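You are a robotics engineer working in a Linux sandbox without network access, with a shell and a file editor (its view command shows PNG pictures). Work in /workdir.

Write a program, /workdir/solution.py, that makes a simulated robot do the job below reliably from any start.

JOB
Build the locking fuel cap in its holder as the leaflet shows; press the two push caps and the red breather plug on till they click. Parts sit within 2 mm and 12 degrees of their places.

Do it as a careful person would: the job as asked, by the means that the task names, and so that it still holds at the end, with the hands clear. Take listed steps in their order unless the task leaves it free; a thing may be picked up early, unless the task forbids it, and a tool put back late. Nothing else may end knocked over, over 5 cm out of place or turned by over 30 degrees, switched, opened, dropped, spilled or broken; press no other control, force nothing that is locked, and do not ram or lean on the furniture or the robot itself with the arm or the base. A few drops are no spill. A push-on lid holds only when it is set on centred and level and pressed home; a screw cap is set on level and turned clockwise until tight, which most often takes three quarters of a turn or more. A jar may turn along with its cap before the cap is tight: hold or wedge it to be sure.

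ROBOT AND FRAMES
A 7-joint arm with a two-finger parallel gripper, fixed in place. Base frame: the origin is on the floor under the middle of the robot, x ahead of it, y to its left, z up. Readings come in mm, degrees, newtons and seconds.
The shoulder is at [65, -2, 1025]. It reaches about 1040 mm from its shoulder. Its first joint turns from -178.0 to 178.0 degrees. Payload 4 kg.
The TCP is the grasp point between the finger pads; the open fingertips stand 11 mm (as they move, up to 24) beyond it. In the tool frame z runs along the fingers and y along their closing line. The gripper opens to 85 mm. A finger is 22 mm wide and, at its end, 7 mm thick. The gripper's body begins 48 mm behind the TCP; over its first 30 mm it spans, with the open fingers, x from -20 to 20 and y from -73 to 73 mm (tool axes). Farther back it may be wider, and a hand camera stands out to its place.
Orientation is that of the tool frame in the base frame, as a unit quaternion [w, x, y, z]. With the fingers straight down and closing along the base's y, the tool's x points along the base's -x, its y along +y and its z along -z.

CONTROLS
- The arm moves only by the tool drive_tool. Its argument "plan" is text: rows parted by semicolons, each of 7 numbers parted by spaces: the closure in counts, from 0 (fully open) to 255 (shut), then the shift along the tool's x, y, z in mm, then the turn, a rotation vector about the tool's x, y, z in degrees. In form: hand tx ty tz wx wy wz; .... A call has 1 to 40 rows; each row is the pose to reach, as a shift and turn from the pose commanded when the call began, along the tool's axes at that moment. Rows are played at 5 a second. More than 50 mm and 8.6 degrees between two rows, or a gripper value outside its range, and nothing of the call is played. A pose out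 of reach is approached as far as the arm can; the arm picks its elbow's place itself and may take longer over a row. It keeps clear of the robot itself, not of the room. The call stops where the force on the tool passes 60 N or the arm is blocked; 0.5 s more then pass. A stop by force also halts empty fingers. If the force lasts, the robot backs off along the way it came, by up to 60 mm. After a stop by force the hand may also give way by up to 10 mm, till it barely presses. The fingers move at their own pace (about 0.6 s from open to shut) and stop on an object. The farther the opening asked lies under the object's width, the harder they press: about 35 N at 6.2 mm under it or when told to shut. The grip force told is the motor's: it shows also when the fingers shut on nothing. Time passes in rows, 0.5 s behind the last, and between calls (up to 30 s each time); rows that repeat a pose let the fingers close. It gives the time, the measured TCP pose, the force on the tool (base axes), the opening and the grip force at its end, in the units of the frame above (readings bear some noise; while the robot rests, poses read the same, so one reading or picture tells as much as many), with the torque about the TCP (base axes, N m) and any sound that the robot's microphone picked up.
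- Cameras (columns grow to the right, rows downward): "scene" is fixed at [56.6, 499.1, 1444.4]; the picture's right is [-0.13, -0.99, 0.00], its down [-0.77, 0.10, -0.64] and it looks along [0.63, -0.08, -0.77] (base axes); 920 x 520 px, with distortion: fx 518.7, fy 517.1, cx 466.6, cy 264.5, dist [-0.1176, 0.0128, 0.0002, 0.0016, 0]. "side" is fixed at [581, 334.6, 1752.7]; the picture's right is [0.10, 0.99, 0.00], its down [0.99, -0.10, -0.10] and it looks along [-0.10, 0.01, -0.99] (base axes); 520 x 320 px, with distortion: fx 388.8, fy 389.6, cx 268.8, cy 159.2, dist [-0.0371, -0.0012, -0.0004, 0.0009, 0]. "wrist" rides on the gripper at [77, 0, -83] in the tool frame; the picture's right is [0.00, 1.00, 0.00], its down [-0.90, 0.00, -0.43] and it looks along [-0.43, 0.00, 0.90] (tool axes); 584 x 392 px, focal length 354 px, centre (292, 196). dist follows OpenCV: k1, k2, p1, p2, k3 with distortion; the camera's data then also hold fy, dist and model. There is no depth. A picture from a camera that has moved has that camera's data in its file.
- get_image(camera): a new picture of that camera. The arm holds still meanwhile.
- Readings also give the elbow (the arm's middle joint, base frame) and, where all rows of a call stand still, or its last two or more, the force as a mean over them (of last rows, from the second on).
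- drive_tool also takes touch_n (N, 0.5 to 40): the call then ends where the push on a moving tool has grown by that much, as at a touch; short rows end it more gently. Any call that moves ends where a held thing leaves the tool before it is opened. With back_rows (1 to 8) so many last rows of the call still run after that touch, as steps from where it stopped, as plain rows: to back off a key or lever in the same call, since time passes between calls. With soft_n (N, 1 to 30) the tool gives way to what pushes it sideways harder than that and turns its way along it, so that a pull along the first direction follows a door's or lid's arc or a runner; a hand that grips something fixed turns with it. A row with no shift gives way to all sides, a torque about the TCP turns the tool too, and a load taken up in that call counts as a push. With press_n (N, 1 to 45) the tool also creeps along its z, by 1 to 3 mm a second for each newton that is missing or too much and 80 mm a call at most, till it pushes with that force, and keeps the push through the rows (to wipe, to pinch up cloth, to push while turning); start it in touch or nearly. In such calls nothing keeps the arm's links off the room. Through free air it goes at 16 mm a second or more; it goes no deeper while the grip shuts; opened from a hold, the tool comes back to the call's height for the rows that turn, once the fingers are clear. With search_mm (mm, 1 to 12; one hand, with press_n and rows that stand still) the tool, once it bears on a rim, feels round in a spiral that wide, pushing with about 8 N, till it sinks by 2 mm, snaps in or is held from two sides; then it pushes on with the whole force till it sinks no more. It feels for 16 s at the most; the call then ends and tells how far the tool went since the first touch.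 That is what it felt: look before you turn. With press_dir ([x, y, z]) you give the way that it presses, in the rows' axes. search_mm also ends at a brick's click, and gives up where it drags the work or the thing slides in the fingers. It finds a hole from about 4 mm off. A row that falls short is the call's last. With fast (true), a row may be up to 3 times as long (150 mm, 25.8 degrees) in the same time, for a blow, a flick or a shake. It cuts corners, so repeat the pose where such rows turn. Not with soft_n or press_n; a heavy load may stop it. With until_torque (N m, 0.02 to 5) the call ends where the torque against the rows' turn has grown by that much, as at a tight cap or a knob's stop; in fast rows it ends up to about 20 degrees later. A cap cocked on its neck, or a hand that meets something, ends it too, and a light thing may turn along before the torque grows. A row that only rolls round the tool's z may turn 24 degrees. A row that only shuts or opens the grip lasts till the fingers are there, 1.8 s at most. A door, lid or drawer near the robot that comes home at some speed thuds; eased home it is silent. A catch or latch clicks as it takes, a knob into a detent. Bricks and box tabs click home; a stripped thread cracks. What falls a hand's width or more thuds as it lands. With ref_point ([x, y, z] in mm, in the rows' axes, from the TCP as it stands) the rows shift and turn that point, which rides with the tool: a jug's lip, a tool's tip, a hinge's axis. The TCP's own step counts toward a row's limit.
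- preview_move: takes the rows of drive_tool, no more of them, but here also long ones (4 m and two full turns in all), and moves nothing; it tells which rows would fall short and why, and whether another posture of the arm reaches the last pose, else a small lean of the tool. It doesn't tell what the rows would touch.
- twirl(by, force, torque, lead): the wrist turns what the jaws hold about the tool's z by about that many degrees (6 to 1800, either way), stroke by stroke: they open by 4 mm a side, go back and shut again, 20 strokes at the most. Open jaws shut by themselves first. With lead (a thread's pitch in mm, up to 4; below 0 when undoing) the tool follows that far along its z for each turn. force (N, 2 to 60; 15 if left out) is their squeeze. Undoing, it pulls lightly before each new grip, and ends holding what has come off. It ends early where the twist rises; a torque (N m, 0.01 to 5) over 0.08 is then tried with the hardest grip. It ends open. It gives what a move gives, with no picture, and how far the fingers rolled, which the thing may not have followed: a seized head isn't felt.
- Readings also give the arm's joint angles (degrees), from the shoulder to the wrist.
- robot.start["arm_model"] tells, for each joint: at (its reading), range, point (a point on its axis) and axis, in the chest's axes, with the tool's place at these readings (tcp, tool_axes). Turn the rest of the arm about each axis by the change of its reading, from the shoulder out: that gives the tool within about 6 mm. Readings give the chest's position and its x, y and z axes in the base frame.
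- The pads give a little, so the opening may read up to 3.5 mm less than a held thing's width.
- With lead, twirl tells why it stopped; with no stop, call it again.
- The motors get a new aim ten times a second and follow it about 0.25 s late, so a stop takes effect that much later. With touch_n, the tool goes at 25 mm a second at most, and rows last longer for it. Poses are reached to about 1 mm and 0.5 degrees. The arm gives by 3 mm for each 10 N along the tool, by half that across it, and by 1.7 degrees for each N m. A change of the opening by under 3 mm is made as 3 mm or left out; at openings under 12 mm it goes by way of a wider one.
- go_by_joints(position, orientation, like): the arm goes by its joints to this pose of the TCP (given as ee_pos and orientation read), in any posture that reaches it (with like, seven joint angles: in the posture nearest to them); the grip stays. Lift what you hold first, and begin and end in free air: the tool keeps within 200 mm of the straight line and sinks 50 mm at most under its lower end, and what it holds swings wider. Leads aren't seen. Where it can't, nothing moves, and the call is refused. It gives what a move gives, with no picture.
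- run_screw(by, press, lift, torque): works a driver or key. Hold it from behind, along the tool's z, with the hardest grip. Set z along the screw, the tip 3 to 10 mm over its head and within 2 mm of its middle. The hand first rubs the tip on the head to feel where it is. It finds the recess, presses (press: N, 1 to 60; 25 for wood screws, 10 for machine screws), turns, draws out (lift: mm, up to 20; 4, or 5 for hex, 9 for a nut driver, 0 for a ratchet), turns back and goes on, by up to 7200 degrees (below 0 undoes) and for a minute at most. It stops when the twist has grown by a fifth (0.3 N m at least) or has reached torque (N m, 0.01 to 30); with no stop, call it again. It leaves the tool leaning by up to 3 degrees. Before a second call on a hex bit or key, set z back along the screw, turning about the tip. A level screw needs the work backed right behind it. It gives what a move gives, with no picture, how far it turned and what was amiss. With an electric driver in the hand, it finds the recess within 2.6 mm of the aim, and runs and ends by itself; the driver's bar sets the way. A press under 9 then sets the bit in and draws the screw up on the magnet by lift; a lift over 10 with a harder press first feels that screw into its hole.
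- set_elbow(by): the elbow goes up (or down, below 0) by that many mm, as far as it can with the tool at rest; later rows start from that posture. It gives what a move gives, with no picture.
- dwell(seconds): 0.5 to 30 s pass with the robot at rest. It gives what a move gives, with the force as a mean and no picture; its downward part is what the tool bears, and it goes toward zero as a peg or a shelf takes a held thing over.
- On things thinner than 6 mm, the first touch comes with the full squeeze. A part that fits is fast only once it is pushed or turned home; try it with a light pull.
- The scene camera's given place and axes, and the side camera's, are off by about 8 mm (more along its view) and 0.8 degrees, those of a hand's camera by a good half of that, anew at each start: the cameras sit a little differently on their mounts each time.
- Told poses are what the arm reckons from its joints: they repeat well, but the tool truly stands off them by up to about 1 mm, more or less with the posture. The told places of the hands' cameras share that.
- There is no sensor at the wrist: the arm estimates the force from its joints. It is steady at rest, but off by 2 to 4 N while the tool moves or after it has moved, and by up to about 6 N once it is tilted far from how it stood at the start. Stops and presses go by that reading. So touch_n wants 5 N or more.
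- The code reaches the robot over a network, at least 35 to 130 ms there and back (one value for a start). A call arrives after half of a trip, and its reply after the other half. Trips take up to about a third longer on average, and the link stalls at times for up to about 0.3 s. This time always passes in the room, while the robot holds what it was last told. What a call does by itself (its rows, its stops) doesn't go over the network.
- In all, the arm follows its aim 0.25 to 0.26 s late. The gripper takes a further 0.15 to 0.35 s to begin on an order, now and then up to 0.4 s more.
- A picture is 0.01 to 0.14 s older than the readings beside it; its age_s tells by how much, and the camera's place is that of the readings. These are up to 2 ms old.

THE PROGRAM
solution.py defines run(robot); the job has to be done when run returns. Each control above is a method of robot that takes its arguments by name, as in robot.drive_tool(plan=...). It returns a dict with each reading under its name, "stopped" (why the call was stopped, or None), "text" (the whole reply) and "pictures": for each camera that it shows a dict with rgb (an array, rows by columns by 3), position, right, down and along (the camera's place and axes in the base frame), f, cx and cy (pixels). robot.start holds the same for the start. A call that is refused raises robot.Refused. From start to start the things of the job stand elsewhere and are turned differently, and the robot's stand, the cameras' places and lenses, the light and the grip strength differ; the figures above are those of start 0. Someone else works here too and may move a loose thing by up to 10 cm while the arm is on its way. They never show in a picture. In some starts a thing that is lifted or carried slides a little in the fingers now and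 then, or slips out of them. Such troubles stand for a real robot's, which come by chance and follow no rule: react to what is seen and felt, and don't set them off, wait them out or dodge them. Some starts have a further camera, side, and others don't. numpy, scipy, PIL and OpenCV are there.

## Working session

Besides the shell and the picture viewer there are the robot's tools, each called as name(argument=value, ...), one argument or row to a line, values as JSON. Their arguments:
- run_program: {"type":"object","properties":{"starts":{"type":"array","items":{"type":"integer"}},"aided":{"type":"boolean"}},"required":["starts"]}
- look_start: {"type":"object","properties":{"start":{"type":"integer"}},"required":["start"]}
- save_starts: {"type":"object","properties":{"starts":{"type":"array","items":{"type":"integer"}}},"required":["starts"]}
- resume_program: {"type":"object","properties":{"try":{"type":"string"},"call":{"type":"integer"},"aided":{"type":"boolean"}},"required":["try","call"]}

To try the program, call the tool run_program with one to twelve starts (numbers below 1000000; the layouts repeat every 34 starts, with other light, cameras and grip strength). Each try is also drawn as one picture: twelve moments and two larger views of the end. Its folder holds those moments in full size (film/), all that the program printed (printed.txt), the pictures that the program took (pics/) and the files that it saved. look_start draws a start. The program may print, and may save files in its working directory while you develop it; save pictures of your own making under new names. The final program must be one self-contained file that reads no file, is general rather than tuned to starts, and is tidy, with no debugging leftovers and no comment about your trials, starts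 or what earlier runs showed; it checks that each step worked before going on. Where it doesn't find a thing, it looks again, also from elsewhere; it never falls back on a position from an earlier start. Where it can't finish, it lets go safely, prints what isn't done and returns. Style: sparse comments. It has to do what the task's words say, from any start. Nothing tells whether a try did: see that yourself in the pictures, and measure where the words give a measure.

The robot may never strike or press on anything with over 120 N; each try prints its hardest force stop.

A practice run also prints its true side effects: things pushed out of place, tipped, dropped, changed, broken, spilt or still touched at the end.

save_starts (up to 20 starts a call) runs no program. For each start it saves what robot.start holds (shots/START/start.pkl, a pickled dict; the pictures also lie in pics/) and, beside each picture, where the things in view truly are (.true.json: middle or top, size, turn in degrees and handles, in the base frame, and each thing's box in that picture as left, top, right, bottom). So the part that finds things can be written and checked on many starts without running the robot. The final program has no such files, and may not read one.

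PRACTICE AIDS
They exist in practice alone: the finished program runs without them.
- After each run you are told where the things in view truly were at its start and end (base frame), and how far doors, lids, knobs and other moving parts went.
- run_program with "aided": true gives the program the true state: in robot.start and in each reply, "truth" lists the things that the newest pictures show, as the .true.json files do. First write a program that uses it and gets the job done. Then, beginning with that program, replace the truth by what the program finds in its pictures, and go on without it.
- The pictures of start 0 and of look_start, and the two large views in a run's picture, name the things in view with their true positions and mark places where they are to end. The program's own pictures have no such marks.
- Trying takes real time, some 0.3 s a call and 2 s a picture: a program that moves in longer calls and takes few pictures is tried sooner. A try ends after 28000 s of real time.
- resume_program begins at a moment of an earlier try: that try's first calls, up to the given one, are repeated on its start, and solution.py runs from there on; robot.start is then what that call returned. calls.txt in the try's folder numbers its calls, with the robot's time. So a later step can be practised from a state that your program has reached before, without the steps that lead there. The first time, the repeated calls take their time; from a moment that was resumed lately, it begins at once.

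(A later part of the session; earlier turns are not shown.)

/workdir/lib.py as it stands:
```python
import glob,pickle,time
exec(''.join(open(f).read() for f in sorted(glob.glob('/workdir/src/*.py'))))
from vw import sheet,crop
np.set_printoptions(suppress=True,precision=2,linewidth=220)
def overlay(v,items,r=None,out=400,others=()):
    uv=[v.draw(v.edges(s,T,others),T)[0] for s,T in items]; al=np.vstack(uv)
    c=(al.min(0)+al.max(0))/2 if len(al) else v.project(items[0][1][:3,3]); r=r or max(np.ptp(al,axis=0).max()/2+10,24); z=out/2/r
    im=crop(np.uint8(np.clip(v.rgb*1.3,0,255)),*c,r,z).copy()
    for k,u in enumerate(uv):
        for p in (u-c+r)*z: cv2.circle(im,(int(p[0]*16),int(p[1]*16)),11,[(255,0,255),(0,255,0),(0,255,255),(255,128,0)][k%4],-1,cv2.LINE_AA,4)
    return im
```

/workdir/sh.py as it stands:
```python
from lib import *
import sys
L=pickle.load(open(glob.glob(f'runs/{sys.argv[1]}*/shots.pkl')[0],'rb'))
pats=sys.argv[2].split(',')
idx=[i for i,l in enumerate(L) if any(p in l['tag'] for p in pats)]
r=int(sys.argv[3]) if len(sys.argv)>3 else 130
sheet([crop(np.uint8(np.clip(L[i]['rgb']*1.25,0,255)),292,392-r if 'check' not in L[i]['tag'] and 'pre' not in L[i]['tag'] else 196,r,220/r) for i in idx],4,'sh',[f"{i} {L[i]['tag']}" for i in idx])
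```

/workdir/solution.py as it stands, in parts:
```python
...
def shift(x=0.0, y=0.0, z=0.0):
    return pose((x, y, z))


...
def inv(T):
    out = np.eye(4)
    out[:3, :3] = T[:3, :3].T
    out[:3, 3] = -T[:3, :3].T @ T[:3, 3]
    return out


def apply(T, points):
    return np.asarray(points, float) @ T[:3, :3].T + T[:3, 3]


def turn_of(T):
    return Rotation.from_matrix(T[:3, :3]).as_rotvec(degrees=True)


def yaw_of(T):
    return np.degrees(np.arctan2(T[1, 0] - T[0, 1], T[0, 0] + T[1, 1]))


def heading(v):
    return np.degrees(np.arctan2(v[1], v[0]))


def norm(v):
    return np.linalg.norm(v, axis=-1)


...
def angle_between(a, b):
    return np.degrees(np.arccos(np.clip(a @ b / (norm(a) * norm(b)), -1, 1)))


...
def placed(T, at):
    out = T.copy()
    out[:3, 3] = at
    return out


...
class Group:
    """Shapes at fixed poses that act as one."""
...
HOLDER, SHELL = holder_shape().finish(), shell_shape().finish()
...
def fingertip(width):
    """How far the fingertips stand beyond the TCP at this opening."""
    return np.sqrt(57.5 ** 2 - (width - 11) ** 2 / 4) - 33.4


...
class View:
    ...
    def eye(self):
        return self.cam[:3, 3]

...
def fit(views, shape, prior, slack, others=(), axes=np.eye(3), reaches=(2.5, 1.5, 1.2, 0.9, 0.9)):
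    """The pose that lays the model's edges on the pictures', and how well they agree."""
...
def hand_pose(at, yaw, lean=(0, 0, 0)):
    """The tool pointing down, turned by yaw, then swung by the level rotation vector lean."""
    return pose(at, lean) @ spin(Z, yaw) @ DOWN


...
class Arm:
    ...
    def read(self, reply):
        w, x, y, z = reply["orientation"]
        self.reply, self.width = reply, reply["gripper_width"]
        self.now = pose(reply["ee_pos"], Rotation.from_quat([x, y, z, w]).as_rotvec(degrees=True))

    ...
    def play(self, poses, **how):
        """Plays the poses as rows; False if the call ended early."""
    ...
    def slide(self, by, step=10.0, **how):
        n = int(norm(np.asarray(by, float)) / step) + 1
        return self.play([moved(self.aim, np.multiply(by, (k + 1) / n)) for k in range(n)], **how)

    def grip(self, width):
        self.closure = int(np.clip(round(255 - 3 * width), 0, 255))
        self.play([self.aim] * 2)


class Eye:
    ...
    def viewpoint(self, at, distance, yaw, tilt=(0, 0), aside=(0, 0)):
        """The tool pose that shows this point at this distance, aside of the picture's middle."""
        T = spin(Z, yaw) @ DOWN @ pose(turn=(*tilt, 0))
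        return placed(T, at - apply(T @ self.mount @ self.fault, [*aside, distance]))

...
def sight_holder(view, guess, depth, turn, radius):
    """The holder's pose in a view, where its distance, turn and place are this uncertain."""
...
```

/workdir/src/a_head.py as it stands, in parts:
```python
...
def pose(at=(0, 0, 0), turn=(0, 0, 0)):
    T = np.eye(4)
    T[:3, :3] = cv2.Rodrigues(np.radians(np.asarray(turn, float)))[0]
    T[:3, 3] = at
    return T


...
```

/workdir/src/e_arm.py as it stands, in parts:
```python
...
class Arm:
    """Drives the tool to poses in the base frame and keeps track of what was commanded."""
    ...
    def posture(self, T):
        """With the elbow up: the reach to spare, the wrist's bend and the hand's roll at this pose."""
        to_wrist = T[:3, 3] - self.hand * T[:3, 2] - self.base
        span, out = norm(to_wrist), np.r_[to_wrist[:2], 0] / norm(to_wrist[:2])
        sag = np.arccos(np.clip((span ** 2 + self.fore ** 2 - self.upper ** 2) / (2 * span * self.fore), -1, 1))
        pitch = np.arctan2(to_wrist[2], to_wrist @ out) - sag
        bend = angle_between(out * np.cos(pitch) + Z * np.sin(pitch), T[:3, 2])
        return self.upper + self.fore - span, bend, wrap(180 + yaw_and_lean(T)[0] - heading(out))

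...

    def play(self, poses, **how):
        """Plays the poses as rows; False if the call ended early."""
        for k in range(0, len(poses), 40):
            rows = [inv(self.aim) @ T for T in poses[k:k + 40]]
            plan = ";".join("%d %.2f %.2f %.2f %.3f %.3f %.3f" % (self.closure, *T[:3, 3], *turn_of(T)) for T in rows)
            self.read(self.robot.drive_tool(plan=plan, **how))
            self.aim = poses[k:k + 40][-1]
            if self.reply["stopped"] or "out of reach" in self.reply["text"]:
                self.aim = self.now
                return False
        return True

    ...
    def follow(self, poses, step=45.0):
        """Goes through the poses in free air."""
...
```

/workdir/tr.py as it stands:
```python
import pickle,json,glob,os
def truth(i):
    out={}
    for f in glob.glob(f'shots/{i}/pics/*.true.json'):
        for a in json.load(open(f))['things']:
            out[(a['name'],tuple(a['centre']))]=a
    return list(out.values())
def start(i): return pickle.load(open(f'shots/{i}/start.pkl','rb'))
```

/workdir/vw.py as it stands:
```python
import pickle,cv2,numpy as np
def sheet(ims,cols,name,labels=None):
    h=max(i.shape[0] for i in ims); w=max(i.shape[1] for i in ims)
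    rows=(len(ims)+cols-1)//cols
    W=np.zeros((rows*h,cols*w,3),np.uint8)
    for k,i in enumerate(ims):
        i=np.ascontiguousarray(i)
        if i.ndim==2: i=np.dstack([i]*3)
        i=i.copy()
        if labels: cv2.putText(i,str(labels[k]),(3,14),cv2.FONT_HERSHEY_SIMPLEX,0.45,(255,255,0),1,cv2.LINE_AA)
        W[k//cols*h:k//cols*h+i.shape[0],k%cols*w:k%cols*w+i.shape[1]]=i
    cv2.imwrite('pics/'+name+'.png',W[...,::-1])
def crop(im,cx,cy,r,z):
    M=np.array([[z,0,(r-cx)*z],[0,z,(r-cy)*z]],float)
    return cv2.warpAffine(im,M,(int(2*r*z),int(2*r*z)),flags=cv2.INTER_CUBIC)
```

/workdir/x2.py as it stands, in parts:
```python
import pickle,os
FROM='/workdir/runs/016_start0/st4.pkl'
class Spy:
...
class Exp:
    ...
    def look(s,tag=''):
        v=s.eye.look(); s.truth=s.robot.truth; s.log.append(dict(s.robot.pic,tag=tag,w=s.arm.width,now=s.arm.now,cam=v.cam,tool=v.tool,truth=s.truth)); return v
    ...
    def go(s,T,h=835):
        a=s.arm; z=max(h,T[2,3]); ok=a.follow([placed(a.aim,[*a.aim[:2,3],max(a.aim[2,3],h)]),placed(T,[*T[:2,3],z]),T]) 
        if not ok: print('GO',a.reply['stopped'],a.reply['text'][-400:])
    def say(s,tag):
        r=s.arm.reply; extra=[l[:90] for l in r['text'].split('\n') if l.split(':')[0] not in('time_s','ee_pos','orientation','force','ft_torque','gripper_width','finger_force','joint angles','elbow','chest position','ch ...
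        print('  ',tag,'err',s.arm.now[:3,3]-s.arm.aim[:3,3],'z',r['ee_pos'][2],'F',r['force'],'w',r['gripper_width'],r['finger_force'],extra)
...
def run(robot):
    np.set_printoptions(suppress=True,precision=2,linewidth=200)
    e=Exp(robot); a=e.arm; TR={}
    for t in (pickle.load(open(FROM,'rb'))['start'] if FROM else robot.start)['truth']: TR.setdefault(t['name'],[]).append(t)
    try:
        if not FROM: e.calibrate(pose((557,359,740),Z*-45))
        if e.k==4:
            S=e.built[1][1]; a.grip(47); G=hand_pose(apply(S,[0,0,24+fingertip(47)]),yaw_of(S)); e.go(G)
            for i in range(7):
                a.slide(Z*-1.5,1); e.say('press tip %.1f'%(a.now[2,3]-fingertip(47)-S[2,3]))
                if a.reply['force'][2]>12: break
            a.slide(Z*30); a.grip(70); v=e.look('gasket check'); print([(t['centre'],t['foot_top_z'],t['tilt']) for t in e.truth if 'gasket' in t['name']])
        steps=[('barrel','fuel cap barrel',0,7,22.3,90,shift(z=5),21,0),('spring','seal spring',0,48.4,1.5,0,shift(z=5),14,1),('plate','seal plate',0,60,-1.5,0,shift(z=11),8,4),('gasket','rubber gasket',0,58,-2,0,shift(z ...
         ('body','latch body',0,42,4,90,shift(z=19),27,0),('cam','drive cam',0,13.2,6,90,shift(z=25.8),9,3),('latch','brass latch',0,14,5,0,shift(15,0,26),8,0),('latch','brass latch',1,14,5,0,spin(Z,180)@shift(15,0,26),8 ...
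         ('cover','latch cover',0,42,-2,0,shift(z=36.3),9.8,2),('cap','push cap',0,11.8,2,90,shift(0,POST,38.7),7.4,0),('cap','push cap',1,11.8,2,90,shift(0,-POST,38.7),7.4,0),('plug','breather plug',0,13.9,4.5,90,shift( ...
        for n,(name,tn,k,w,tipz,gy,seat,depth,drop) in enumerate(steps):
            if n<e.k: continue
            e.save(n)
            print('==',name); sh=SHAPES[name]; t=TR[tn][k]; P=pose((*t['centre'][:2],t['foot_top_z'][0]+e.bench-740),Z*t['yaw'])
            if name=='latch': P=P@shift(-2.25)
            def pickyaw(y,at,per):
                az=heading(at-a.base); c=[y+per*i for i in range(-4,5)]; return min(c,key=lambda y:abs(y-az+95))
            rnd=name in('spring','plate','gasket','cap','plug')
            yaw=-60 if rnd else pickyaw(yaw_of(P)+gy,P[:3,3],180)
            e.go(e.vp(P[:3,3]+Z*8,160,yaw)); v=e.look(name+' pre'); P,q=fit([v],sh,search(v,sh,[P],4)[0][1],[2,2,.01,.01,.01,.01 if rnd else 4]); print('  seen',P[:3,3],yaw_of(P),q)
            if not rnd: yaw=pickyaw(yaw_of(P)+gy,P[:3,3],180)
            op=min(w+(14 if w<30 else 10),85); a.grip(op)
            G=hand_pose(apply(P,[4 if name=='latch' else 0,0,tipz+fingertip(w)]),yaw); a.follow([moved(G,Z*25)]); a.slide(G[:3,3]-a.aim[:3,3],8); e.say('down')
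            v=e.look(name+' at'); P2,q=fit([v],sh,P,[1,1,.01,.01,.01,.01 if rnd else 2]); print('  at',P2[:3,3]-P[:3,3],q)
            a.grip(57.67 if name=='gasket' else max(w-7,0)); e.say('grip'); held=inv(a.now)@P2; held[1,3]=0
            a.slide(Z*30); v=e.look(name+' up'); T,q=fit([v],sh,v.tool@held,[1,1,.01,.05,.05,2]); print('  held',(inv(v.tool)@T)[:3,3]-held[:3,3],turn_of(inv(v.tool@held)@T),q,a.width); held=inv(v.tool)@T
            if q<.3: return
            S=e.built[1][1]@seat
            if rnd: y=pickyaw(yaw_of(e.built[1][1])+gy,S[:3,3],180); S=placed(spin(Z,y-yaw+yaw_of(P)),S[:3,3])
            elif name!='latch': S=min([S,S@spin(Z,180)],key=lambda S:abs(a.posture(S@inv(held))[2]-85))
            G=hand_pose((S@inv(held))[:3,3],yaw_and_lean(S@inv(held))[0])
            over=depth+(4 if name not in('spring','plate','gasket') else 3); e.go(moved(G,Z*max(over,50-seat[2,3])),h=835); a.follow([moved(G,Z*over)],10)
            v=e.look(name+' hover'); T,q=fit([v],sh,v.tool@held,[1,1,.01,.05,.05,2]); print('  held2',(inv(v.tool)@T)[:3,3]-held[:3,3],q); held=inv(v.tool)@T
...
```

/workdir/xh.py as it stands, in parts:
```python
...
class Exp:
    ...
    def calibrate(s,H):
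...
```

```bash
cd /workdir; python - <<'E'
s=open('x2.py').read()
a=s.index("        if e.k==4:"); b=s.index("        steps=[('barrel'")
s=s[:a]+"""        if e.k==5 and 'st5' in FROM and '017' in FROM:
            S=e.built[1][1]; a.grip(47); G=hand_pose(apply(S,[0,0,22+fingertip(47)]),yaw_of(S)); e.go(G)
            for f in (15,25,40):
                t0=a.reply['time_s']; a.play([a.aim]*8,press_n=f); a.aim=a.now; e.say('press %d %.1f tip %.1f'%(f,a.reply['time_s']-t0,a.now[2,3]-fingertip(a.width)-S[2,3])); print(a.now[:3,3]-G[:3,3],turn_of(inv(G)@a.now)); a.play([a.aim]); e.say('after')
            a.slide(Z*40); a.grip(70); v=e.look('gasket check'); print([(t['centre'],t['foot_top_z'],t['tilt']) for t in e.truth if 'gasket' in t['name']])
"""+s[b:]
s=s.replace("/workdir/runs/016_start0/st4.pkl","/workdir/runs/017_start0/st5.pkl")
a=s.index("            print('==',name)"); b=s.index("            a.grip(57.67 if")
body=s[a:b]
body=''.join('    '+l+'\n' for l in body.splitlines())
s=s[:a]+"            for attempt in range(3):\n"+body+"""                if q>.3: break
                a.slide(Z*150,40); e.look('again'); TR[tn][k]=min([x for x in e.truth if x['name']==tn and norm(np.array(x['centre'][:2])-e.H[:2,3])>40],key=lambda x:norm(np.array(x['centre'])-t['centre']))
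"""+s[b:]
open('x2.py','w').write(s)
E
cat src/*.py x2.py > solution.py; python -c "import solution"
```

```text
(no output)
```

resume_program(
  try="017_start0",
  call=140,
  aided=true,
)

```text
start 0: the program ran to its end; ended at 463 s after 208 calls; force stops 0; side effects: none; picture: runs/018_start0/film.png
truly, at the start (base frame, mm): fuel cap barrel middle [412.0, 339.0, 755.0], turned -75.0 degrees; seal spring middle [364.0, 548.0, 763.0], turned -58.0 degrees; seal plate middle [415.0, 466.0, 761.0], turned -58.0 degrees; rubber gasket middle [282.0, 497.0, 762.0], turned -58.0 degrees; latch body middle [503.0, 573.0, 749.0], turned 21.0 degrees; drive cam middle [602.0, 267.0, 745.0], turned -11.0 degrees; brass latch middle [717.0, 197.0, 757.0], turned -50.0 degrees; brass latch middle [748.0, 148.0, 757.0], turned -64.0 degrees; latch cover middle [748.0, 249.0, 761.0], turned -48.0 degrees; push cap middle [491.0, 318.0, 745.0], turned 162.0 degrees; push cap middle [486.0, 269.0, 745.0], turned 7.0 degrees; breather plug middle [571.0, 458.0, 746.0], turned 97.0 degrees; ring board middle [348.0, 481.0, 751.0], turned -58.0 degrees
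truly, at the end (base frame, mm): seal plate middle [558.0, 360.0, 760.0], turned -41.0 degrees; rubber gasket middle [558.0, 360.0, 764.0], turned -41.0 degrees; latch body middle [558.0, 359.0, 776.0], turned -42.0 degrees; brass latch middle [545.0, 370.0, 779.0], turned 137.0 degrees; brass latch middle [570.0, 348.0, 779.0], turned -45.0 degrees; latch cover middle [558.0, 359.0, 786.0], turned -43.0 degrees; push cap middle [567.0, 370.0, 793.0], turned 79.0 degrees; push cap middle [548.0, 349.0, 792.0], turned -66.0 degrees; breather plug middle [558.0, 359.0, 790.0], turned 24.0 degrees; fuel cap shell middle [558.0, 359.0, 771.0], turned -43.0 degrees; latch board middle [734.0, 175.0, 751.0], turned -58.0 degrees; ring board middle [348.0, 482.0, 751.0], turned -58.0 degrees; leaflet middle [692.0, 647.0, 873.0], turned -44.0 degrees
1.22] 0.013538210777682025
   seat 1.3 err [-0.66 -0.18  1.32] z 814.6 F [0.8, 0.4, 2.7] w 11.3 34.9 []
   push 1.1 err [-0.66 -0.18  3.62] z 814.4 F [-0.6, -0.3, 7.6] w 11.3 35.6 []
   push 1.1 err [-0.56 -0.18  6.12] z 814.4 F [-1.5, -0.9, 10.7] w 11.3 34.6 []
   push -0.1 err [-0.36 -0.28  7.42] z 813.2 F [-2.9, -1.6, 13.4] w 11.3 34.4 ['heard: snap']
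   push -0.2 err [-0.26 -0.18  9.82] z 813.1 F [-4.0, -2.2, 17.1] w 11.3 34.8 []
   push -0.2 err [-0.16 -0.18 12.32] z 813.1 F [-5.7, -3.1, 22.0] w 11.3 34.9 []
   push -0.2 err [-0.06 -0.18 14.82] z 813.1 F [-6.7, -3.7, 25.2] w 11.3 35.0 []
   push -0.4 err [ 0.04 -0.08 17.12] z 812.9 F [-7.8, -4.3, 28.2] w 11.3 35.1 []
   ease -0.3 err [0.04 0.12 0.1 ] z 813.0 F [0.1, 0.7, 3.3] w 11.3 34.6 []
   open err [-0.36  0.22 -0.5 ] z 812.4 F [0.7, 1.0, 0.5] w 15.2 0.2 []
  shell [-0.19  0.26  8.31] 2.28961395378467 0.8192097899770394
  seated [ -0.01 -14.67  39.9 ] [-0.04 -0.34 -0.  ] 0.8106653653943545 [([567.0, 370.0, 793.0], [789.0, 798.0], 0), ([548.0, 349.0, 792.0], [787.0, 797.0], 0)]
SAVE 11 call 318
== plug
  seen [571.49 457.88 740.22] 96.99999999965665 0.9306361846900019
   down err [-0.49  0.32  0.1 ] z 768.9 F [-1.0, 0.7, 1.5] w 28.1 0.0 []
  at [ 0.36 -0.06  0.  ] 0.898565382012942
   grip err [-0.39  0.02 -0.  ] z 768.8 F [-0.9, 0.7, 1.5] w 13.6 22.2 []
  held [0.04 0.   0.  ] [-0.    0.   -0.01] 0.7316938065634409 13.6
  held2 [ 0.02 -0.    0.  ] 0.5920358967278261
  reg [-0.16  0.11 -0.07] 0.774920583927943 miss [ 0.06 -0.31 -6.01] -0.21883000204266523
   seat 1.2 err [0.44 0.51 1.21] z 814.2 F [-0.2, 0.4, 1.0] w 13.6 23.0 []
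   push 1.1 err [0.44 0.51 3.61] z 814.1 F [-1.4, -0.2, 5.2] w 13.6 23.4 []
   push 1.0 err [0.44 0.51 6.01] z 814.0 F [-2.8, -1.3, 9.7] w 13.6 22.3 []
   push 0.9 err [0.54 0.51 8.41] z 813.9 F [-3.8, -1.9, 12.5] w 13.6 22.6 []
   push 0.8 err [ 0.54  0.41 10.81] z 813.8 F [-4.7, -2.5, 15.6] w 13.6 23.1 []
   push -0.2 err [ 0.04  0.21 12.31] z 812.8 F [-5.6, -2.9, 18.8] w 13.6 22.8 ['heard: snap']
   push -0.3 err [ 0.14  0.31 14.71] z 812.7 F [-6.5, -3.5, 21.8] w 13.6 23.2 []
   push -1.6 err [ 0.64  0.61 15.91] z 811.4 F [-6.1, -3.2, 22.6] w 13.6 22.6 []
   ease -1.4 err [0.54 0.61 0.2 ] z 811.6 F [0.5, 1.1, 0.5] w 13.6 22.6 []
   open err [0.34 0.21 0.1 ] z 811.5 F [0.6, 1.2, 0.1] w 17.7 0.0 []
  shell [-0.18  0.26  8.33] 2.26259852033843 0.8367733545647602
  seated [ 0.29 -0.36 36.41] [-0.54 -0.16 -0.  ] 0.9085712110745292 [([558.0, 359.0, 790.0], [784.0, 796.0], 0)]
```

```bash
cd /workdir; grep -v -e '  down' -e '  open'  runs/018_start0/printed.txt | cut -c1-170 | head -50
```

```text
   press 15 2.2 tip 18.0 err [0. 0. 0.] z 787.4 F [-4.3, -0.7, 14.9] w 48.1 3.5 []
[ 0.2   0.36 -4.16] [-0.06  0.15 -0.26]
   after err [0. 0. 0.] z 787.4 F [-4.3, -0.6, 14.8] w 48.1 3.9 []
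   press 25 2.2 tip 17.8 err [0. 0. 0.] z 787.1 F [-6.6, -3.0, 25.2] w 48.8 7.9 []
[ 0.3   0.66 -4.46] [ 0.06 -0.15 -0.26]
   after err [0.1 0.  0. ] z 787.1 F [-6.6, -3.0, 25.4] w 48.8 7.5 []
   press 40 2.2 tip 17.8 err [0. 0. 0.] z 786.9 F [-11.5, -6.2, 39.7] w 49.9 15.0 []
[ 0.7   1.26 -4.66] [ 0.26  0.02 -0.26]
   after err [0. 0. 0.] z 786.9 F [-11.4, -6.1, 39.7] w 49.9 14.7 []
[([558.0, 360.0, 764.0], [761.0, 766.0], 0)]
SAVE 5 call 152
== cam
  seen [601.85 266.54 740.22] -11.063041970521232 0.8483867635202593
  at [-0.04 -0.22  0.  ] 0.816917125644591
   grip err [-0.75 -0.24 -0.21] z 770.1 F [-0.3, 0.1, -0.1] w 13.1 34.3 []
  held [-0.06  0.01 -0.  ] [-0.   -0.   -0.05] 0.678080238009558 13.1
  held2 [ 0.03  0.04 -0.  ] 0.618290913078891
  reg [-0.21  0.07 -0.16] 0.7392458321469313 miss [ -0.11   0.03 -12.21] 0.33934204305711546
   enter 2.8 err [-0.19  0.07 -0.19] z 807.3 F [0.8, 0.3, 0.9] w 13.1 34.5 []
  shell [-0.15  0.25  8.17] 0.419339399406722 0.7976507218148983
  seated [ 0.4   0.14 26.42] [-0.39 -1.02 -1.21] 0.8141983425212291 [([558.0, 359.0, 779.0], [774.0, 784.0], 0)]
SAVE 6 call 174
== latch
  seen [716.2  198.92 752.22] -50.406457734365574 0.8617118882099799
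  at [-0.23  0.19 -0.  ] -0.0028780075118835587
== latch
  seen [747.16 149.9  752.22] -63.98731662351183 0.8641300270187894
  at [-0.3  -0.49  0.  ] 0.9232502705921455
   grip err [-0.21 -0.31  0.4 ] z 781.7 F [0.1, -0.3, 0.8] w 14.0 22.1 []
  held [ 0.22  0.06 -0.  ] [ 0.    0.   -0.14] 0.9227317032423132 14.0
  held2 [ 0.12 -0.06  0.  ] 0.8157369491489317
  reg [-0.2  -0.08 -0.19] 0.7545174554633557 miss [  1.18  -0.76 -11.64] 0.8196035767560659
   enter 8.6 err [0. 0. 0.] z 812.7 F [-0.6, -0.9, 0.7] w 14.0 21.4 ['stopped in row 5: the force on the tool changed by as much as was asked; the commanded pos']
   search 5.7 err [ 1.2  0.  -2.9] z 809.8 F [0.8, -6.2, 9.5] w 14.0 21.9 ['the tool went since the first touch: [-0.1, 0.1, -2.3]']
  shell [0.02 0.25 8.2 ] 1.4753337323220854 0.8364753583141642
  seated [14.48  0.02 25.86] [-0.42 -0.24 -1.32] 0.8127748615394633 [([679.0, 125.0, 757.0], [752.0, 762.0], 0), ([569.0, 348.0, 779.0], [774.0, 784.0], 0)]
SAVE 7 call 206
== latch
  seen [744.29 151.43 752.22] -62.958935760572416 0.08549500011423873
  at [-0.23 -0.06 -0.  ] -0.014576125871388814
== latch
  seen [678.39 126.52 752.22] -53.444600996781844 0.8674741554008297
  at [ 0.12 -0.42  0.  ] 0.9272911502145403
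   grip err [-0.17  0.49 -0.3 ] z 781.0 F [-0.3, -0.4, 1.1] w 14.0 35.0 []
  held [0.18 0.01 0.  ] [-0.    0.   -0.08] 0.8980242998950226 14.0
  held2 [-0.03  0.02 -0.  ] 0.8156495793309787
  reg [ 0.11 -0.2  -0.13] 0.7880246055844539 miss [ -0.38   0.66 -11.1 ] -0.26179946307260593
   enter -0.5 err [0. 0. 0.] z 802.8 F [0.1, 0.8, 1.1] w 14.0 34.7 ['stopped in row 8: the force on the tool changed by as much as was asked; the commanded pos']
  shell [-0.13  0.35  8.22] 1.6214184906406857 0.8058619550498511
  seated [-14.46  -0.46  26.18] [ 0.65  0.5  -1.01] 0.8199049742979347 [([545.0, 371.0, 779.0], [774.0, 784.0], 0), ([570.0, 348.0, 779.0], [774.0, 784.0], 0)]
```

```bash
cd /workdir; sed -n '/== cover/,/== plug/p' runs/018_start0/printed.txt | grep -v -e '  down' -e '  open' -e SAVE | cut -c1-150 | head -42; python sh.py 018 'cam hover,latch stuck,cover hover,cap hover,cap in,plug hover,plug check' 110
```

```text
== cover
GO None ger_force: 0.0
joint angles: [19.9, 79.1, 18.3, 2.3, -19.2, 98.1, 110.1]
elbow: [451.1, 135.0, 1103.0]
out of reach, approached as far as the arm can: row 10 (row 10: joint 4 at its end (1 is at the shoulder); short by 13.0 mm and 3.0 degrees)
joints allow a turn about the tool's z of: [280.0, -60.0]
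chest position: [0.0, 0.1, 1024.8]
chest axes: [[1.0, 0.0, 0.0], [0.0, 1.0, 0.0], [0.0, 0.0, 1.0]]
  seen [748.63 248.54 760.22] -48.273408869243404 0.9497884333102341
  at [-0.09  0.3   0.  ] 0.932768219320612
   grip err [0.67 0.86 0.11] z 780.3 F [0.9, 0.6, -0.7] w 41.6 33.3 []
  held [-0.42  0.08  0.  ] [ 0.   -0.02 -0.09] 0.8277968226589657 41.6
GO None nger_force: 33.8
joint angles: [20.3, 81.5, 28.2, 1.8, -28.0, 96.4, 112.2]
elbow: [452.8, 139.0, 1084.0]
out of reach, approached as far as the arm can: row 1 (row 1: joint 4 at its end (1 is at the shoulder); short by 25.0 mm and 0.0 degrees)
joints allow a turn about the tool's z of: [290.0, -60.0]
chest position: [0.0, 0.1, 1024.8]
chest axes: [[1.0, 0.0, 0.0], [0.0, 1.0, 0.0], [0.0, 0.0, 1.0]]
  held2 [ 0.   -0.02 -0.  ] 0.8024229101063143
  reg [-0.02  0.15 -0.12] 0.7761663349077211 miss [  0.37   1.29 -15.06] 0.5869278825007029
   enter 1.6 err [ 0.43 -0.39 -0.44] z 806.5 F [0.5, 0.1, -1.2] w 41.6 33.7 []
  shell [-0.21  0.31  8.25] 1.6848461928154714 0.834832550829884
  seated [-0.17  0.19 36.84] [-0.37 -0.13  0.21] 0.9208246214356655 [([557.0, 360.0, 786.0], [785.0, 787.0], 0)]
== cap
  seen [491.6  317.24 740.22] 161.9999999999729 0.83511465022918
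  at [-0.07  0.13 -0.  ] 0.8582211698886248
   grip err [-0.3   0.06 -0.02] z 766.3 F [0.5, -0.9, 0.2] w 12.0 24.5 []
  held [-0.09 -0.07  0.  ] [0. 0. 0.] 0.5895043437661837 12.0
  held2 [ 0.09 -0.05  0.  ] 0.5376219387836815
  reg [-0.01 -0.15  0.04] 0.7554878393995426 miss [ -0.74   0.05 -11.26] 0.162206698922148
   seat 1.6 err [-0.26  0.05  1.56] z 814.8 F [-0.9, -0.4, 5.0] w 12.0 24.7 []
   push 1.6 err [-0.26  0.05  4.06] z 814.8 F [-1.7, -0.8, 7.6] w 12.0 25.2 []
   push 1.5 err [-0.16  0.05  6.46] z 814.7 F [-2.5, -1.4, 10.4] w 12.0 24.7 []
   push 1.5 err [-0.16  0.05  8.96] z 814.7 F [-4.0, -2.5, 14.9] w 12.0 24.6 []
   push 1.4 err [-0.06 -0.05 11.36] z 814.6 F [-4.9, -3.0, 17.8] w 12.0 24.6 []
   push 0.9 err [ 0.44  0.35 13.36] z 814.1 F [-5.8, -3.6, 20.7] w 12.0 25.5 []
   push -1.2 err [ 0.94  0.75 13.76] z 812.0 F [-3.2, -2.1, 20.7] w 11.5 24.6 []
   push -1.9 err [ 1.04  0.85 15.56] z 811.3 F [-4.2, -2.8, 23.2] w 11.5 23.9 []
   ease -1.5 err [0.14 0.05 0.4 ] z 811.7 F [1.1, 1.0, 1.3] w 11.5 24.4 []
  shell [-0.2   0.23  8.28] 2.0314620966503654 0.8201807084890878
  seated [ 0.02 14.3  40.92] [-0.53  0.27  0.  ] 0.8126558096639138 [([567.0, 369.0, 793.0], [789.0, 798.0], 0), ([486.0, 269.0, 745.0], [740.0, 749.0
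```

View /workdir/pics/sh.png

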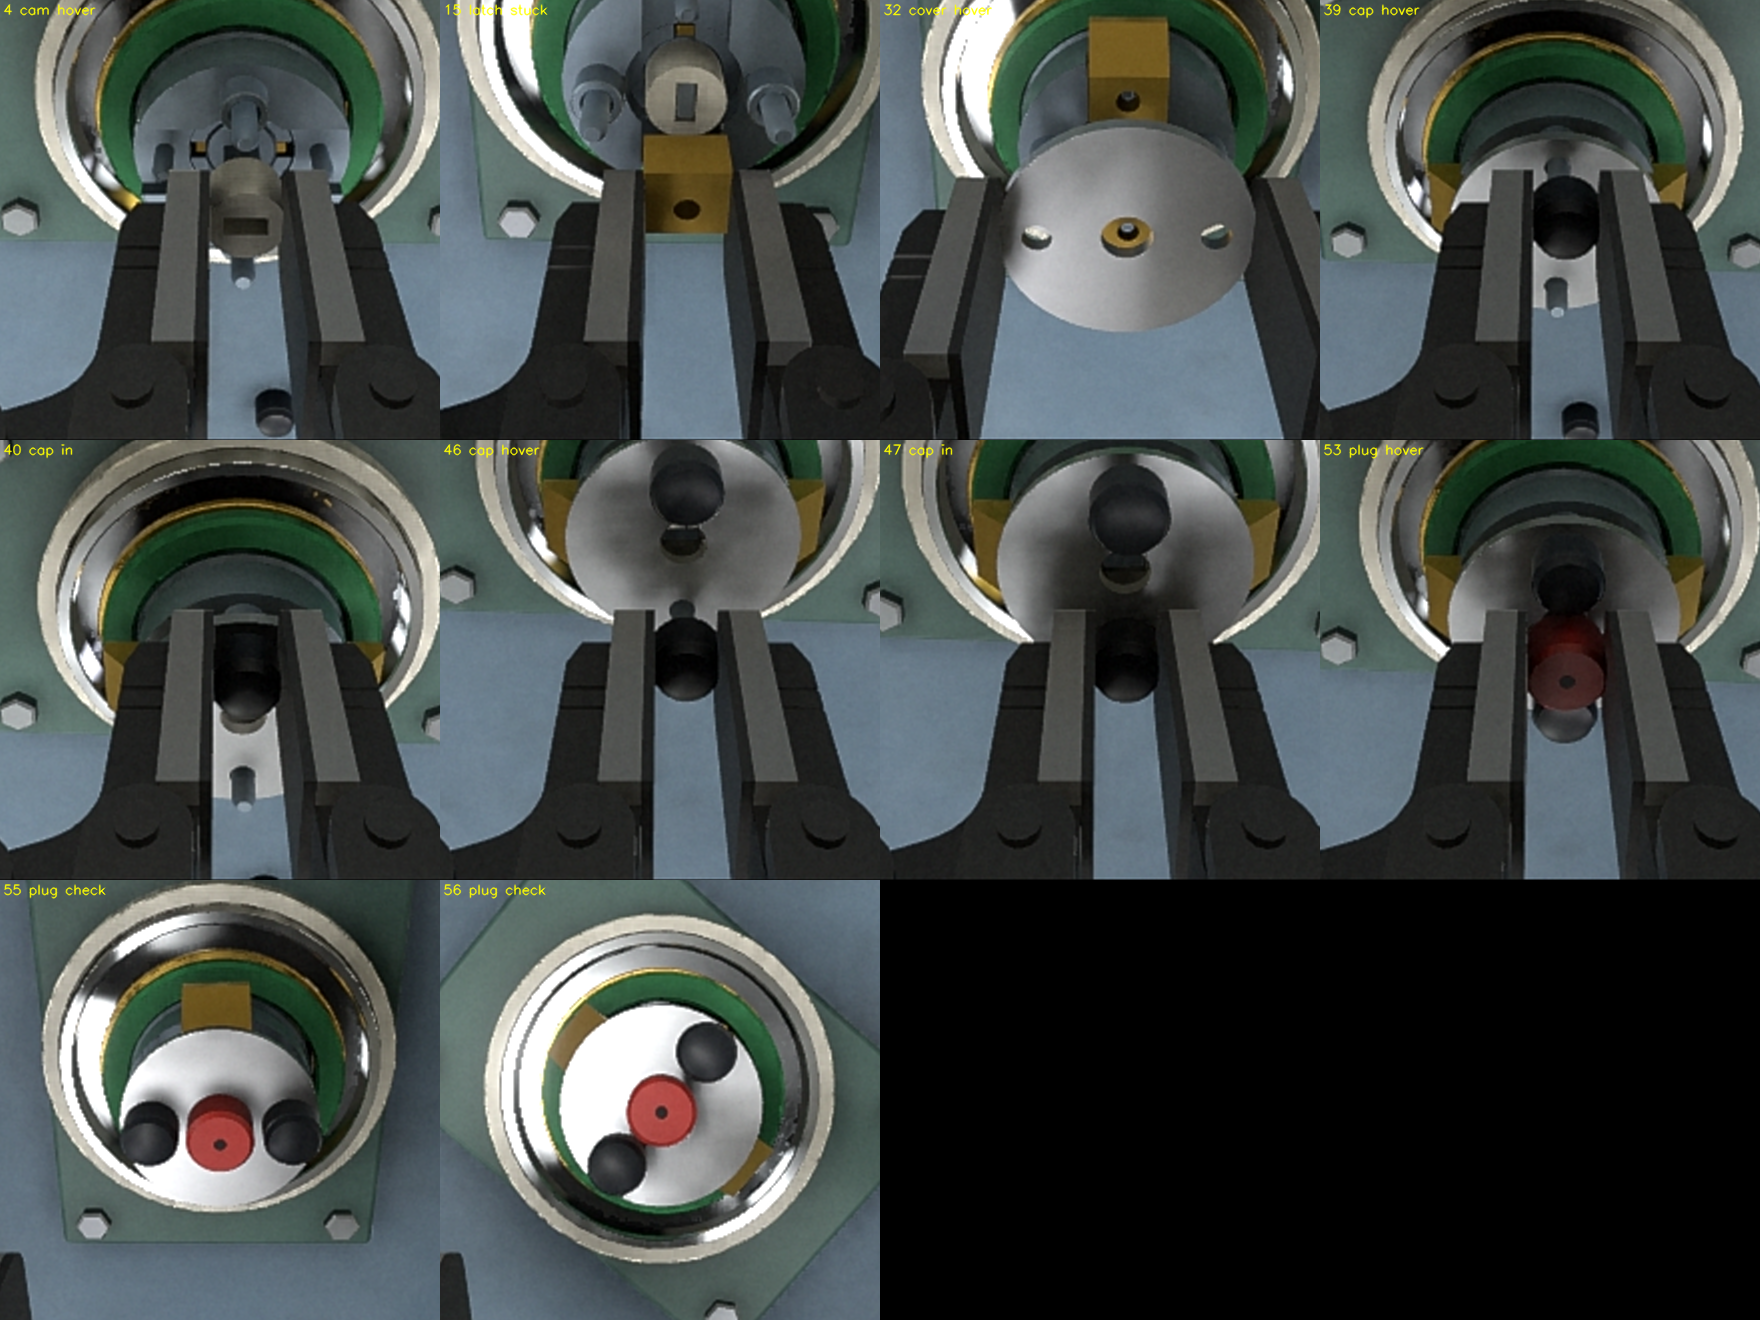

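```bash
cd /workdir; cat > s1.py <<'E'
from lib import *
import tr
for i in range(34):
    T=tr.truth(i); d={}
    for t in T: d.setdefault(t['name'],[]).append(t)
    st=tr.start(i); m=st['arm_model']; base=np.array(m['point'][0])[:2]+st['chest position'][:2]
    if 'fuel cap shell' not in d: print(i,'no shell',list(d)); continue
    s=d['fuel cap shell'][0]; H=pose((*s['centre'][:2],0),Z*-45); loc=lambda t:apply(inv(H),[*t['centre'][:2],0])[:2].round().astype(int).tolist()
    r=lambda n:[int(norm(np.array(t['centre'][:2])-base)) for t in d.get(n,[])]
    print(i,st['ee_pos'],'H r',r('fuel cap shell'),'leaf',[(loc(t),t['yaw']) for t in d.get('leaflet',[])],'B',[loc(t) for t in d.get('ring board',[])+d.get('latch board',[])],'r:',max(r('seal spring')+r('seal plate')+r('rubber gasket')+[0]),r('latch cover'),r('brass latch'))
E
python s1.py | tr -d ' ' | cut -c1-150; python - <<'E'
import sys; sys.path.insert(0,'/workdir')
import tr
m=tr.start(0)['arm_model']; print(m)
E
```

```text
0noshell['fuelcapbarrel','sealspring','sealplate','rubbergasket','latchbody','drivecam','brasslatch','latchcover','pushcap','breatherplug','ringboard'
1[378.0,261.6,1072.3]Hr[607]leaf[]B[[-250,-83],[243,-73]]r:627[660][605,606]
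2noshell['fuelcapbarrel','sealspring','sealplate','rubbergasket','latchbody','drivecam','brasslatch','latchcover','pushcap','breatherplug','latchboard
3[509.7,72.1,1048.2]Hr[613]leaf[]B[[187,-14]]r:618[677][641,669]
4[233.5,396.3,1071.7]Hr[505]leaf[([-101,250],-49.0)]B[[-198,-40]]r:573[560][518,540]
5noshell['fuelcapbarrel','sealspring','sealplate','rubbergasket','latchbody','drivecam','brasslatch','latchcover','pushcap','breatherplug']
6noshell['fuelcapbarrel','sealspring','sealplate','rubbergasket','latchbody','drivecam','brasslatch','latchcover','pushcap','breatherplug','ringboard'
7[526.0,136.0,1009.4]Hr[623]leaf[]B[[-225,-83],[190,-112]]r:588[603][578,618]
8[369.6,203.8,1084.6]Hr[574]leaf[]B[[-180,-83]]r:525[672][636,665]
9[336.9,312.8,1060.6]Hr[655]leaf[]B[[-196,-91]]r:656[705][660,678]
10[466.2,278.7,1017.8]Hr[574]leaf[([110,288],-51.0)]B[[-225,-59],[243,-19]]r:552[690][650,673]
11[319.8,330.5,1069.6]Hr[564]leaf[]B[[-252,-83]]r:550[635][620,667]
12noshell['fuelcapbarrel','sealspring','sealplate','rubbergasket','latchbody','drivecam','brasslatch','latchcover','pushcap','breatherplug','ringboard
13[306.8,342.7,1074.6]Hr[613]leaf[]B[[-233,-66]]r:623[601][564,592]
14[350.1,239.6,1015.0]Hr[536]leaf[]B[[-226,109],[138,-166]]r:714[493][433,421]
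15[485.2,243.9,989.3]Hr[557]leaf[([-61,249],-53.0)]B[[-240,-88],[199,-92]]r:571[547][510,538]
16noshell['fuelcapbarrel','sealspring','sealplate','rubbergasket','latchbody','drivecam','brasslatch','latchcover','pushcap','breatherplug']
17[445.2,111.4,1005.4]Hr[607]leaf[]B[[204,40]]r:682[727][682,701]
18[216.2,405.6,1043.7]Hr[514]leaf[]B[[-241,-47]]r:531[594][561,592]
19[340.3,309.0,1055.3]Hr[607]leaf[]B[[-254,-64],[216,-98]]r:638[564][548,594]
20[509.8,-88.7,1000.0]Hr[526]leaf[]B[[256,-59]]r:535[614][584,617]
21[408.9,248.0,1095.0]Hr[514]leaf[]B[[-184,-59],[228,-62]]r:512[584][538,557]
22[466.1,279.8,992.5]Hr[555]leaf[([-13,252],-43.0)]B[[-237,-110],[218,-46]]r:568[597][547,557]
23[519.7,159.2,1003.3]Hr[589]leaf[([-30,276],-44.0)]B[[-200,-45],[211,-18]]r:575[687][658,693]
24noshell['fuelcapbarrel','sealspring','sealplate','rubbergasket','latchbody','drivecam','brasslatch','latchcover','pushcap','breatherplug','white-mar
25[454.8,69.3,1025.9]Hr[505]leaf[]B[[240,-98]]r:620[454][447,497]
26[316.2,319.2,1062.9]Hr[526]leaf[]B[[-208,38]]r:607[619][588,623]
27noshell['fuelcapbarrel','sealspring','sealplate','rubbergasket','latchbody','drivecam','brasslatch','latchcover','pushcap','breatherplug','latchboar
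28noshell['fuelcapbarrel','sealspring','sealplate','rubbergasket','latchbody','drivecam','brasslatch','latchcover','pushcap','breatherplug','ringboard
29[482.7,248.8,998.2]Hr[605]leaf[]B[[-201,6],[215,-20]]r:695[656][612,631]
30[464.4,282.6,1016.5]Hr[623]leaf[]B[[-185,-93],[220,-40]]r:578[699][660,687]
31[446.7,205.8,1072.2]Hr[558]leaf[]B[[174,-14]]r:720[600][549,558]
32[432.2,156.9,1032.7]Hr[623]leaf[]B[[-219,24],[185,4]]r:691[719][680,706]
33[543.3,16.8,994.9]Hr[589]leaf[]B[[209,-6]]r:579[693][664,701]
{'at': [71.21, 5.77, -0.97, 92.16, 0.08, 82.06, 107.81], 'range': [[-175.0, 175.0], [-126.0, 126.0], [-175.0, 175.0], [2.0, 145.0], [-175.0, 175.0], [-117.0, 117.0], [-175.0, 175.0]], 'point': [[60.0, 0.0, -128.4], [65.1, -1.7, 0.0], [77.9, 16.2, 209.3], [78.7, 38.2, 418.6], [135.7, 236.7, 389.9], [167.7, 336.6, 375.3], [167.5, 336.7, 207.9]], 'axis': [[0.0, 0.0, 1.0], [-0.9467, 0.3221, 0.0], [-0.0324, -0.0951, -0.9949], [-0.952, 0.3061, 0.0017], [-0.3029, -0.943, 0.1379], [-0.9521, 0.3059, 0.0004], [0.0003, -0.0003, 1.0]], 'slides': [False, False, False, False, False, False, False], 'tcp': [167.4, 336.8, 65.8], 'tool_axes': [[-1.0, 0.0, 0.0003], [0.0, 1.0, 0.0003], [-0.0003, 0.0003, -1.0]]}
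```

```bash
cd /workdir; python - <<'E'
s=open('/workdir/src/e_arm.py').read()
a=s.index("        bend = angle_between(out"); b=s.index("    def play(")
s=s[:a]+'''        fore = out * np.cos(pitch) + Z * np.sin(pitch)
        hinge = np.cross(fore, T[:3, 2])
        bend = angle_between(fore, T[:3, 2]) * np.sign(hinge @ np.cross(Z, out))
        return self.upper + self.fore - span, bend, heading([-hinge @ T[:3, 1], hinge @ T[:3, 0]])

    def reaches(self, T, spare=10):
        left, bend, roll = self.posture(T)
        return spare < left < 370 and 22 < bend < 110 and abs(roll) < 165

'''+s[b:]
open('/workdir/src/e_arm.py','w').write(s)
E
python - <<'E'
import sys; sys.path.insert(0,'/workdir')
from lib import *
import tr
class R: pass
for i in (0,20,33):
    r=R(); r.start=tr.start(i); a=Arm(r); print(a.posture(a.now),r.start['joint angles'])
E
sed -i "s#^FROM=.*#FROM=None#" xh.py; cat > x4.py <<'E'
def run(robot):
    np.set_printoptions(suppress=True,precision=2,linewidth=200)
    e=Exp(robot); a=e.arm; eye=e.eye; out={}
    try:
        sc=robot.start['pictures']['scene']; p=np.array(sc['position']); d=np.array(sc['along']); hint=heading(p+d*(740-p[2])/d[2]-a.base)
        a.follow([placed(a.aim,[*a.aim[:2,3],max(a.aim[2,3],1040)])])
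        views={}; H=None
        def over(k):
            az=hint+17*k; at=a.base+570*np.array([np.cos(np.radians(az)),np.sin(np.radians(az)),0]); at[2]=740
            T=eye.viewpoint(at,390,az-90,(0,25.5))
            if not a.follow([T]): print('FAIL',a.reply['text'][-300:])
            views[k]=e.look('survey'); print(k,a.posture(T),a.reply['joint angles'])
        for k in (0,2,-2):
            over(k); t=[t for t in e.truth if t['name']=='fuel cap shell']
            if t: H=pose((*t[0]['centre'][:2],740),Z*t[0]['yaw']); break
        az=heading(H[:3,3]-a.base); k0=round((az-hint)/17); print('hint',hint,'az',az)
        for k in range(k0-2,k0+3):
            if k not in views: over(k)
        S=[]; G=Group([(HOLDER,np.eye(4)),(SHELL,shift(z=8))])
        for k in (k0,):
            v=views[k]; T,q=sight_holder(v,H,20,4,20); S.append((v,inv(v.cam)@T)); print(q)
        H,sc=eye.calibrate(S,H)
        for k,(d,yaw,tilt,aside) in enumerate([(230,-56,(-22,0),(70,0)),(150,-66,(0,0),(0,-10)),(230,-116,(0,30),(-70,0)),(170,-166,(22,0),(0,0)),(180,-206,(0,0),(0,0))]):
            T=eye.viewpoint(H[:3,3]+Z*20,d,az+yaw,tilt,aside)
            if not a.reaches(T): print('skip',k,a.posture(T)); continue
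            e.go(T); v=e.look('cal'); T,q=sight_holder(v,H,*((20,4,20) if k<1 else (8,0,8))); S.append((v,inv(v.cam)@T)); H,sc=eye.calibrate(S,H); print(round(q,2),end=' ')
        for r in range(2):
            S=[(v,inv(v.cam)@fit([v],G,H,[1,1,1,.1,.1,.3])[0]) for v,_ in S]; H,sc=eye.calibrate(S,H)
        print('cal',eye.fault[:3,3],turn_of(eye.fault),H[:3,3],yaw_of(H),sc)
        out=dict(H=H,D=eye.fault,base=a.base)
    finally:
        pickle.dump(e.log,open('shots.pkl','wb')); pickle.dump(out,open('cal.pkl','wb'))
E
sed -i "s/; print(k,a.posture(T),a.reply\['joint angles'\])//" x4.py; cat src/*.py xh.py x4.py > solution.py; python -c "import solution"
```

```text
(np.float64(219.49519692332387), np.float64(82.10000428510938), np.float64(107.65574145319772)) [71.2, 5.8, -1.0, 92.2, 0.1, 82.1, 107.8]
(np.float64(196.107422475896), np.float64(70.58493083360848), np.float64(-168.6775476852484)) [18.0, 26.2, 44.6, 87.9, -18.9, 73.5, -150.9]
(np.float64(176.1701769713477), np.float64(71.92331142102468), np.float64(177.78402668491773)) [-28.0, 35.6, -52.5, 80.7, 28.2, 77.5, 154.5]
```

run_program(
  starts=[20,9],
  aided=true,
)

```text
start 20: the program ran to its end; ended at 31 s after 21 calls; force stops 0; side effects: none; picture: runs/019_start20/film.png
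truly, at the start (base frame, mm): fuel cap barrel middle [458.0, 324.0, 755.0], turned -20.0 degrees; seal spring middle [311.0, 473.0, 763.0], turned -41.0 degrees; seal plate middle [384.0, 410.0, 761.0], turned -41.0 degrees; rubber gasket middle [248.0, 400.0, 762.0], turned -41.0 degrees; latch body middle [471.0, 401.0, 749.0], turned 73.0 degrees; drive cam middle [562.0, 39.0, 757.0], turned -93.0 degrees; brass latch middle [642.0, 51.0, 757.0], turned -43.0 degrees; brass latch middle [678.0, 5.0, 757.0], turned -57.0 degrees; latch cover middle [666.0, 106.0, 761.0], turned -41.0 degrees; push cap middle [817.0, 107.0, 745.0], turned 60.0 degrees; push cap middle [493.0, 129.0, 745.0], turned 18.0 degrees; breather plug middle [740.0, 159.0, 746.0], turned -88.0 degrees; latch board middle [661.0, 30.0, 751.0], turned -51.0 degrees; fuel cap shell middle [522.0, 253.0, 771.0], turned -45.0 degrees
truly, at the end (base frame, mm): fuel cap barrel middle [458.0, 324.0, 755.0], turned -20.0 degrees; seal spring middle [311.0, 473.0, 763.0], turned -41.0 degrees; seal plate middle [384.0, 410.0, 761.0], turned -41.0 degrees; rubber gasket middle [248.0, 400.0, 762.0], turned -41.0 degrees; latch body middle [471.0, 401.0, 749.0], turned 73.0 degrees; drive cam middle [562.0, 39.0, 757.0], turned -93.0 degrees; brass latch middle [642.0, 51.0, 757.0], turned -43.0 degrees; brass latch middle [678.0, 5.0, 757.0], turned -57.0 degrees; latch cover middle [666.0, 106.0, 761.0], turned -41.0 degrees; push cap middle [817.0, 107.0, 745.0], turned 60.0 degrees; push cap middle [493.0, 129.0, 745.0], turned 18.0 degrees; breather plug middle [740.0, 159.0, 746.0], turned -88.0 degrees; fuel cap shell middle [522.0, 253.0, 771.0], turned -45.0 degrees; latch board middle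 [661.0, 30.0, 751.0], turned -51.0 degrees; ring board middle [316.0, 405.0, 751.0], turned -41.0 degrees; leaflet middle [698.0, 492.0, 873.0], turned -33.0 degrees
hint 68.9519136791973 az 28.69731613084652
0.8229805318249249
skip 0 (np.float64(367.14071741503454), np.float64(25.9912503722953), np.float64(-179.7658160433337))
0.76 0.79 0.73 0.8 cal [-0.83 -0.85 12.73] [ 0.36 -0.4   0.24] [521.66 254.15 739.35] -45.15500307878046 0.40026480807789205

start 9: the program ran to its end; ended at 29 s after 22 calls; force stops 0; side effects: none; picture: runs/019_start9/film.png
truly, at the start (base frame, mm): fuel cap barrel middle [574.0, 206.0, 755.0], turned -170.0 degrees; seal spring middle [284.0, 597.0, 763.0], turned -14.0 degrees; seal plate middle [377.0, 575.0, 761.0], turned -14.0 degrees; rubber gasket middle [261.0, 504.0, 762.0], turned -14.0 degrees; latch body middle [488.0, 317.0, 749.0], turned 124.0 degrees; drive cam middle [746.0, 170.0, 745.0], turned -144.0 degrees; brass latch middle [639.0, 318.0, 757.0], turned -37.0 degrees; brass latch middle [680.0, 276.0, 757.0], turned -51.0 degrees; latch cover middle [658.0, 375.0, 761.0], turned -35.0 degrees; push cap middle [805.0, 228.0, 745.0], turned 80.0 degrees; push cap middle [669.0, 546.0, 745.0], turned 86.0 degrees; breather plug middle [693.0, 94.0, 746.0], turned 137.0 degrees; ring board middle [319.0, 539.0, 751.0], turned -14.0 degrees; fuel cap shell middle [522.0, 465.0, 771.0], turned -45.0 degrees
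truly, at the end (base frame, mm): fuel cap barrel middle [574.0, 206.0, 755.0], turned -170.0 degrees; seal spring middle [284.0, 597.0, 763.0], turned -14.0 degrees; seal plate middle [377.0, 575.0, 761.0], turned -14.0 degrees; rubber gasket middle [261.0, 504.0, 762.0], turned -14.0 degrees; latch body middle [488.0, 317.0, 749.0], turned 124.0 degrees; drive cam middle [746.0, 170.0, 745.0], turned -144.0 degrees; brass latch middle [639.0, 318.0, 757.0], turned -37.0 degrees; brass latch middle [680.0, 276.0, 757.0], turned -51.0 degrees; latch cover middle [658.0, 375.0, 761.0], turned -35.0 degrees; push cap middle [805.0, 228.0, 745.0], turned 80.0 degrees; push cap middle [669.0, 546.0, 745.0], turned 86.0 degrees; breather plug middle [693.0, 94.0, 746.0], turned 137.0 degrees; fuel cap shell middle [522.0, 465.0, 771.0], turned -45.0 degrees; latch board middle [660.0, 299.0, 751.0], turned -45.0 degrees; ring board middle [319.0, 539.0, 751.0], turned -14.0 degrees; leaflet middle [704.0, 699.0, 873.0], turned -42.0 degrees
hint 40.92319922305097 az 45.179222541972116
0.8984389822458526
0.87 0.86 0.88 0.82 0.88 cal [-1.15 -2.46  0.03] [ 0.34 -0.21 -0.11] [522.35 465.93 741.65] -44.820527357248906 0.49442013127338963
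```

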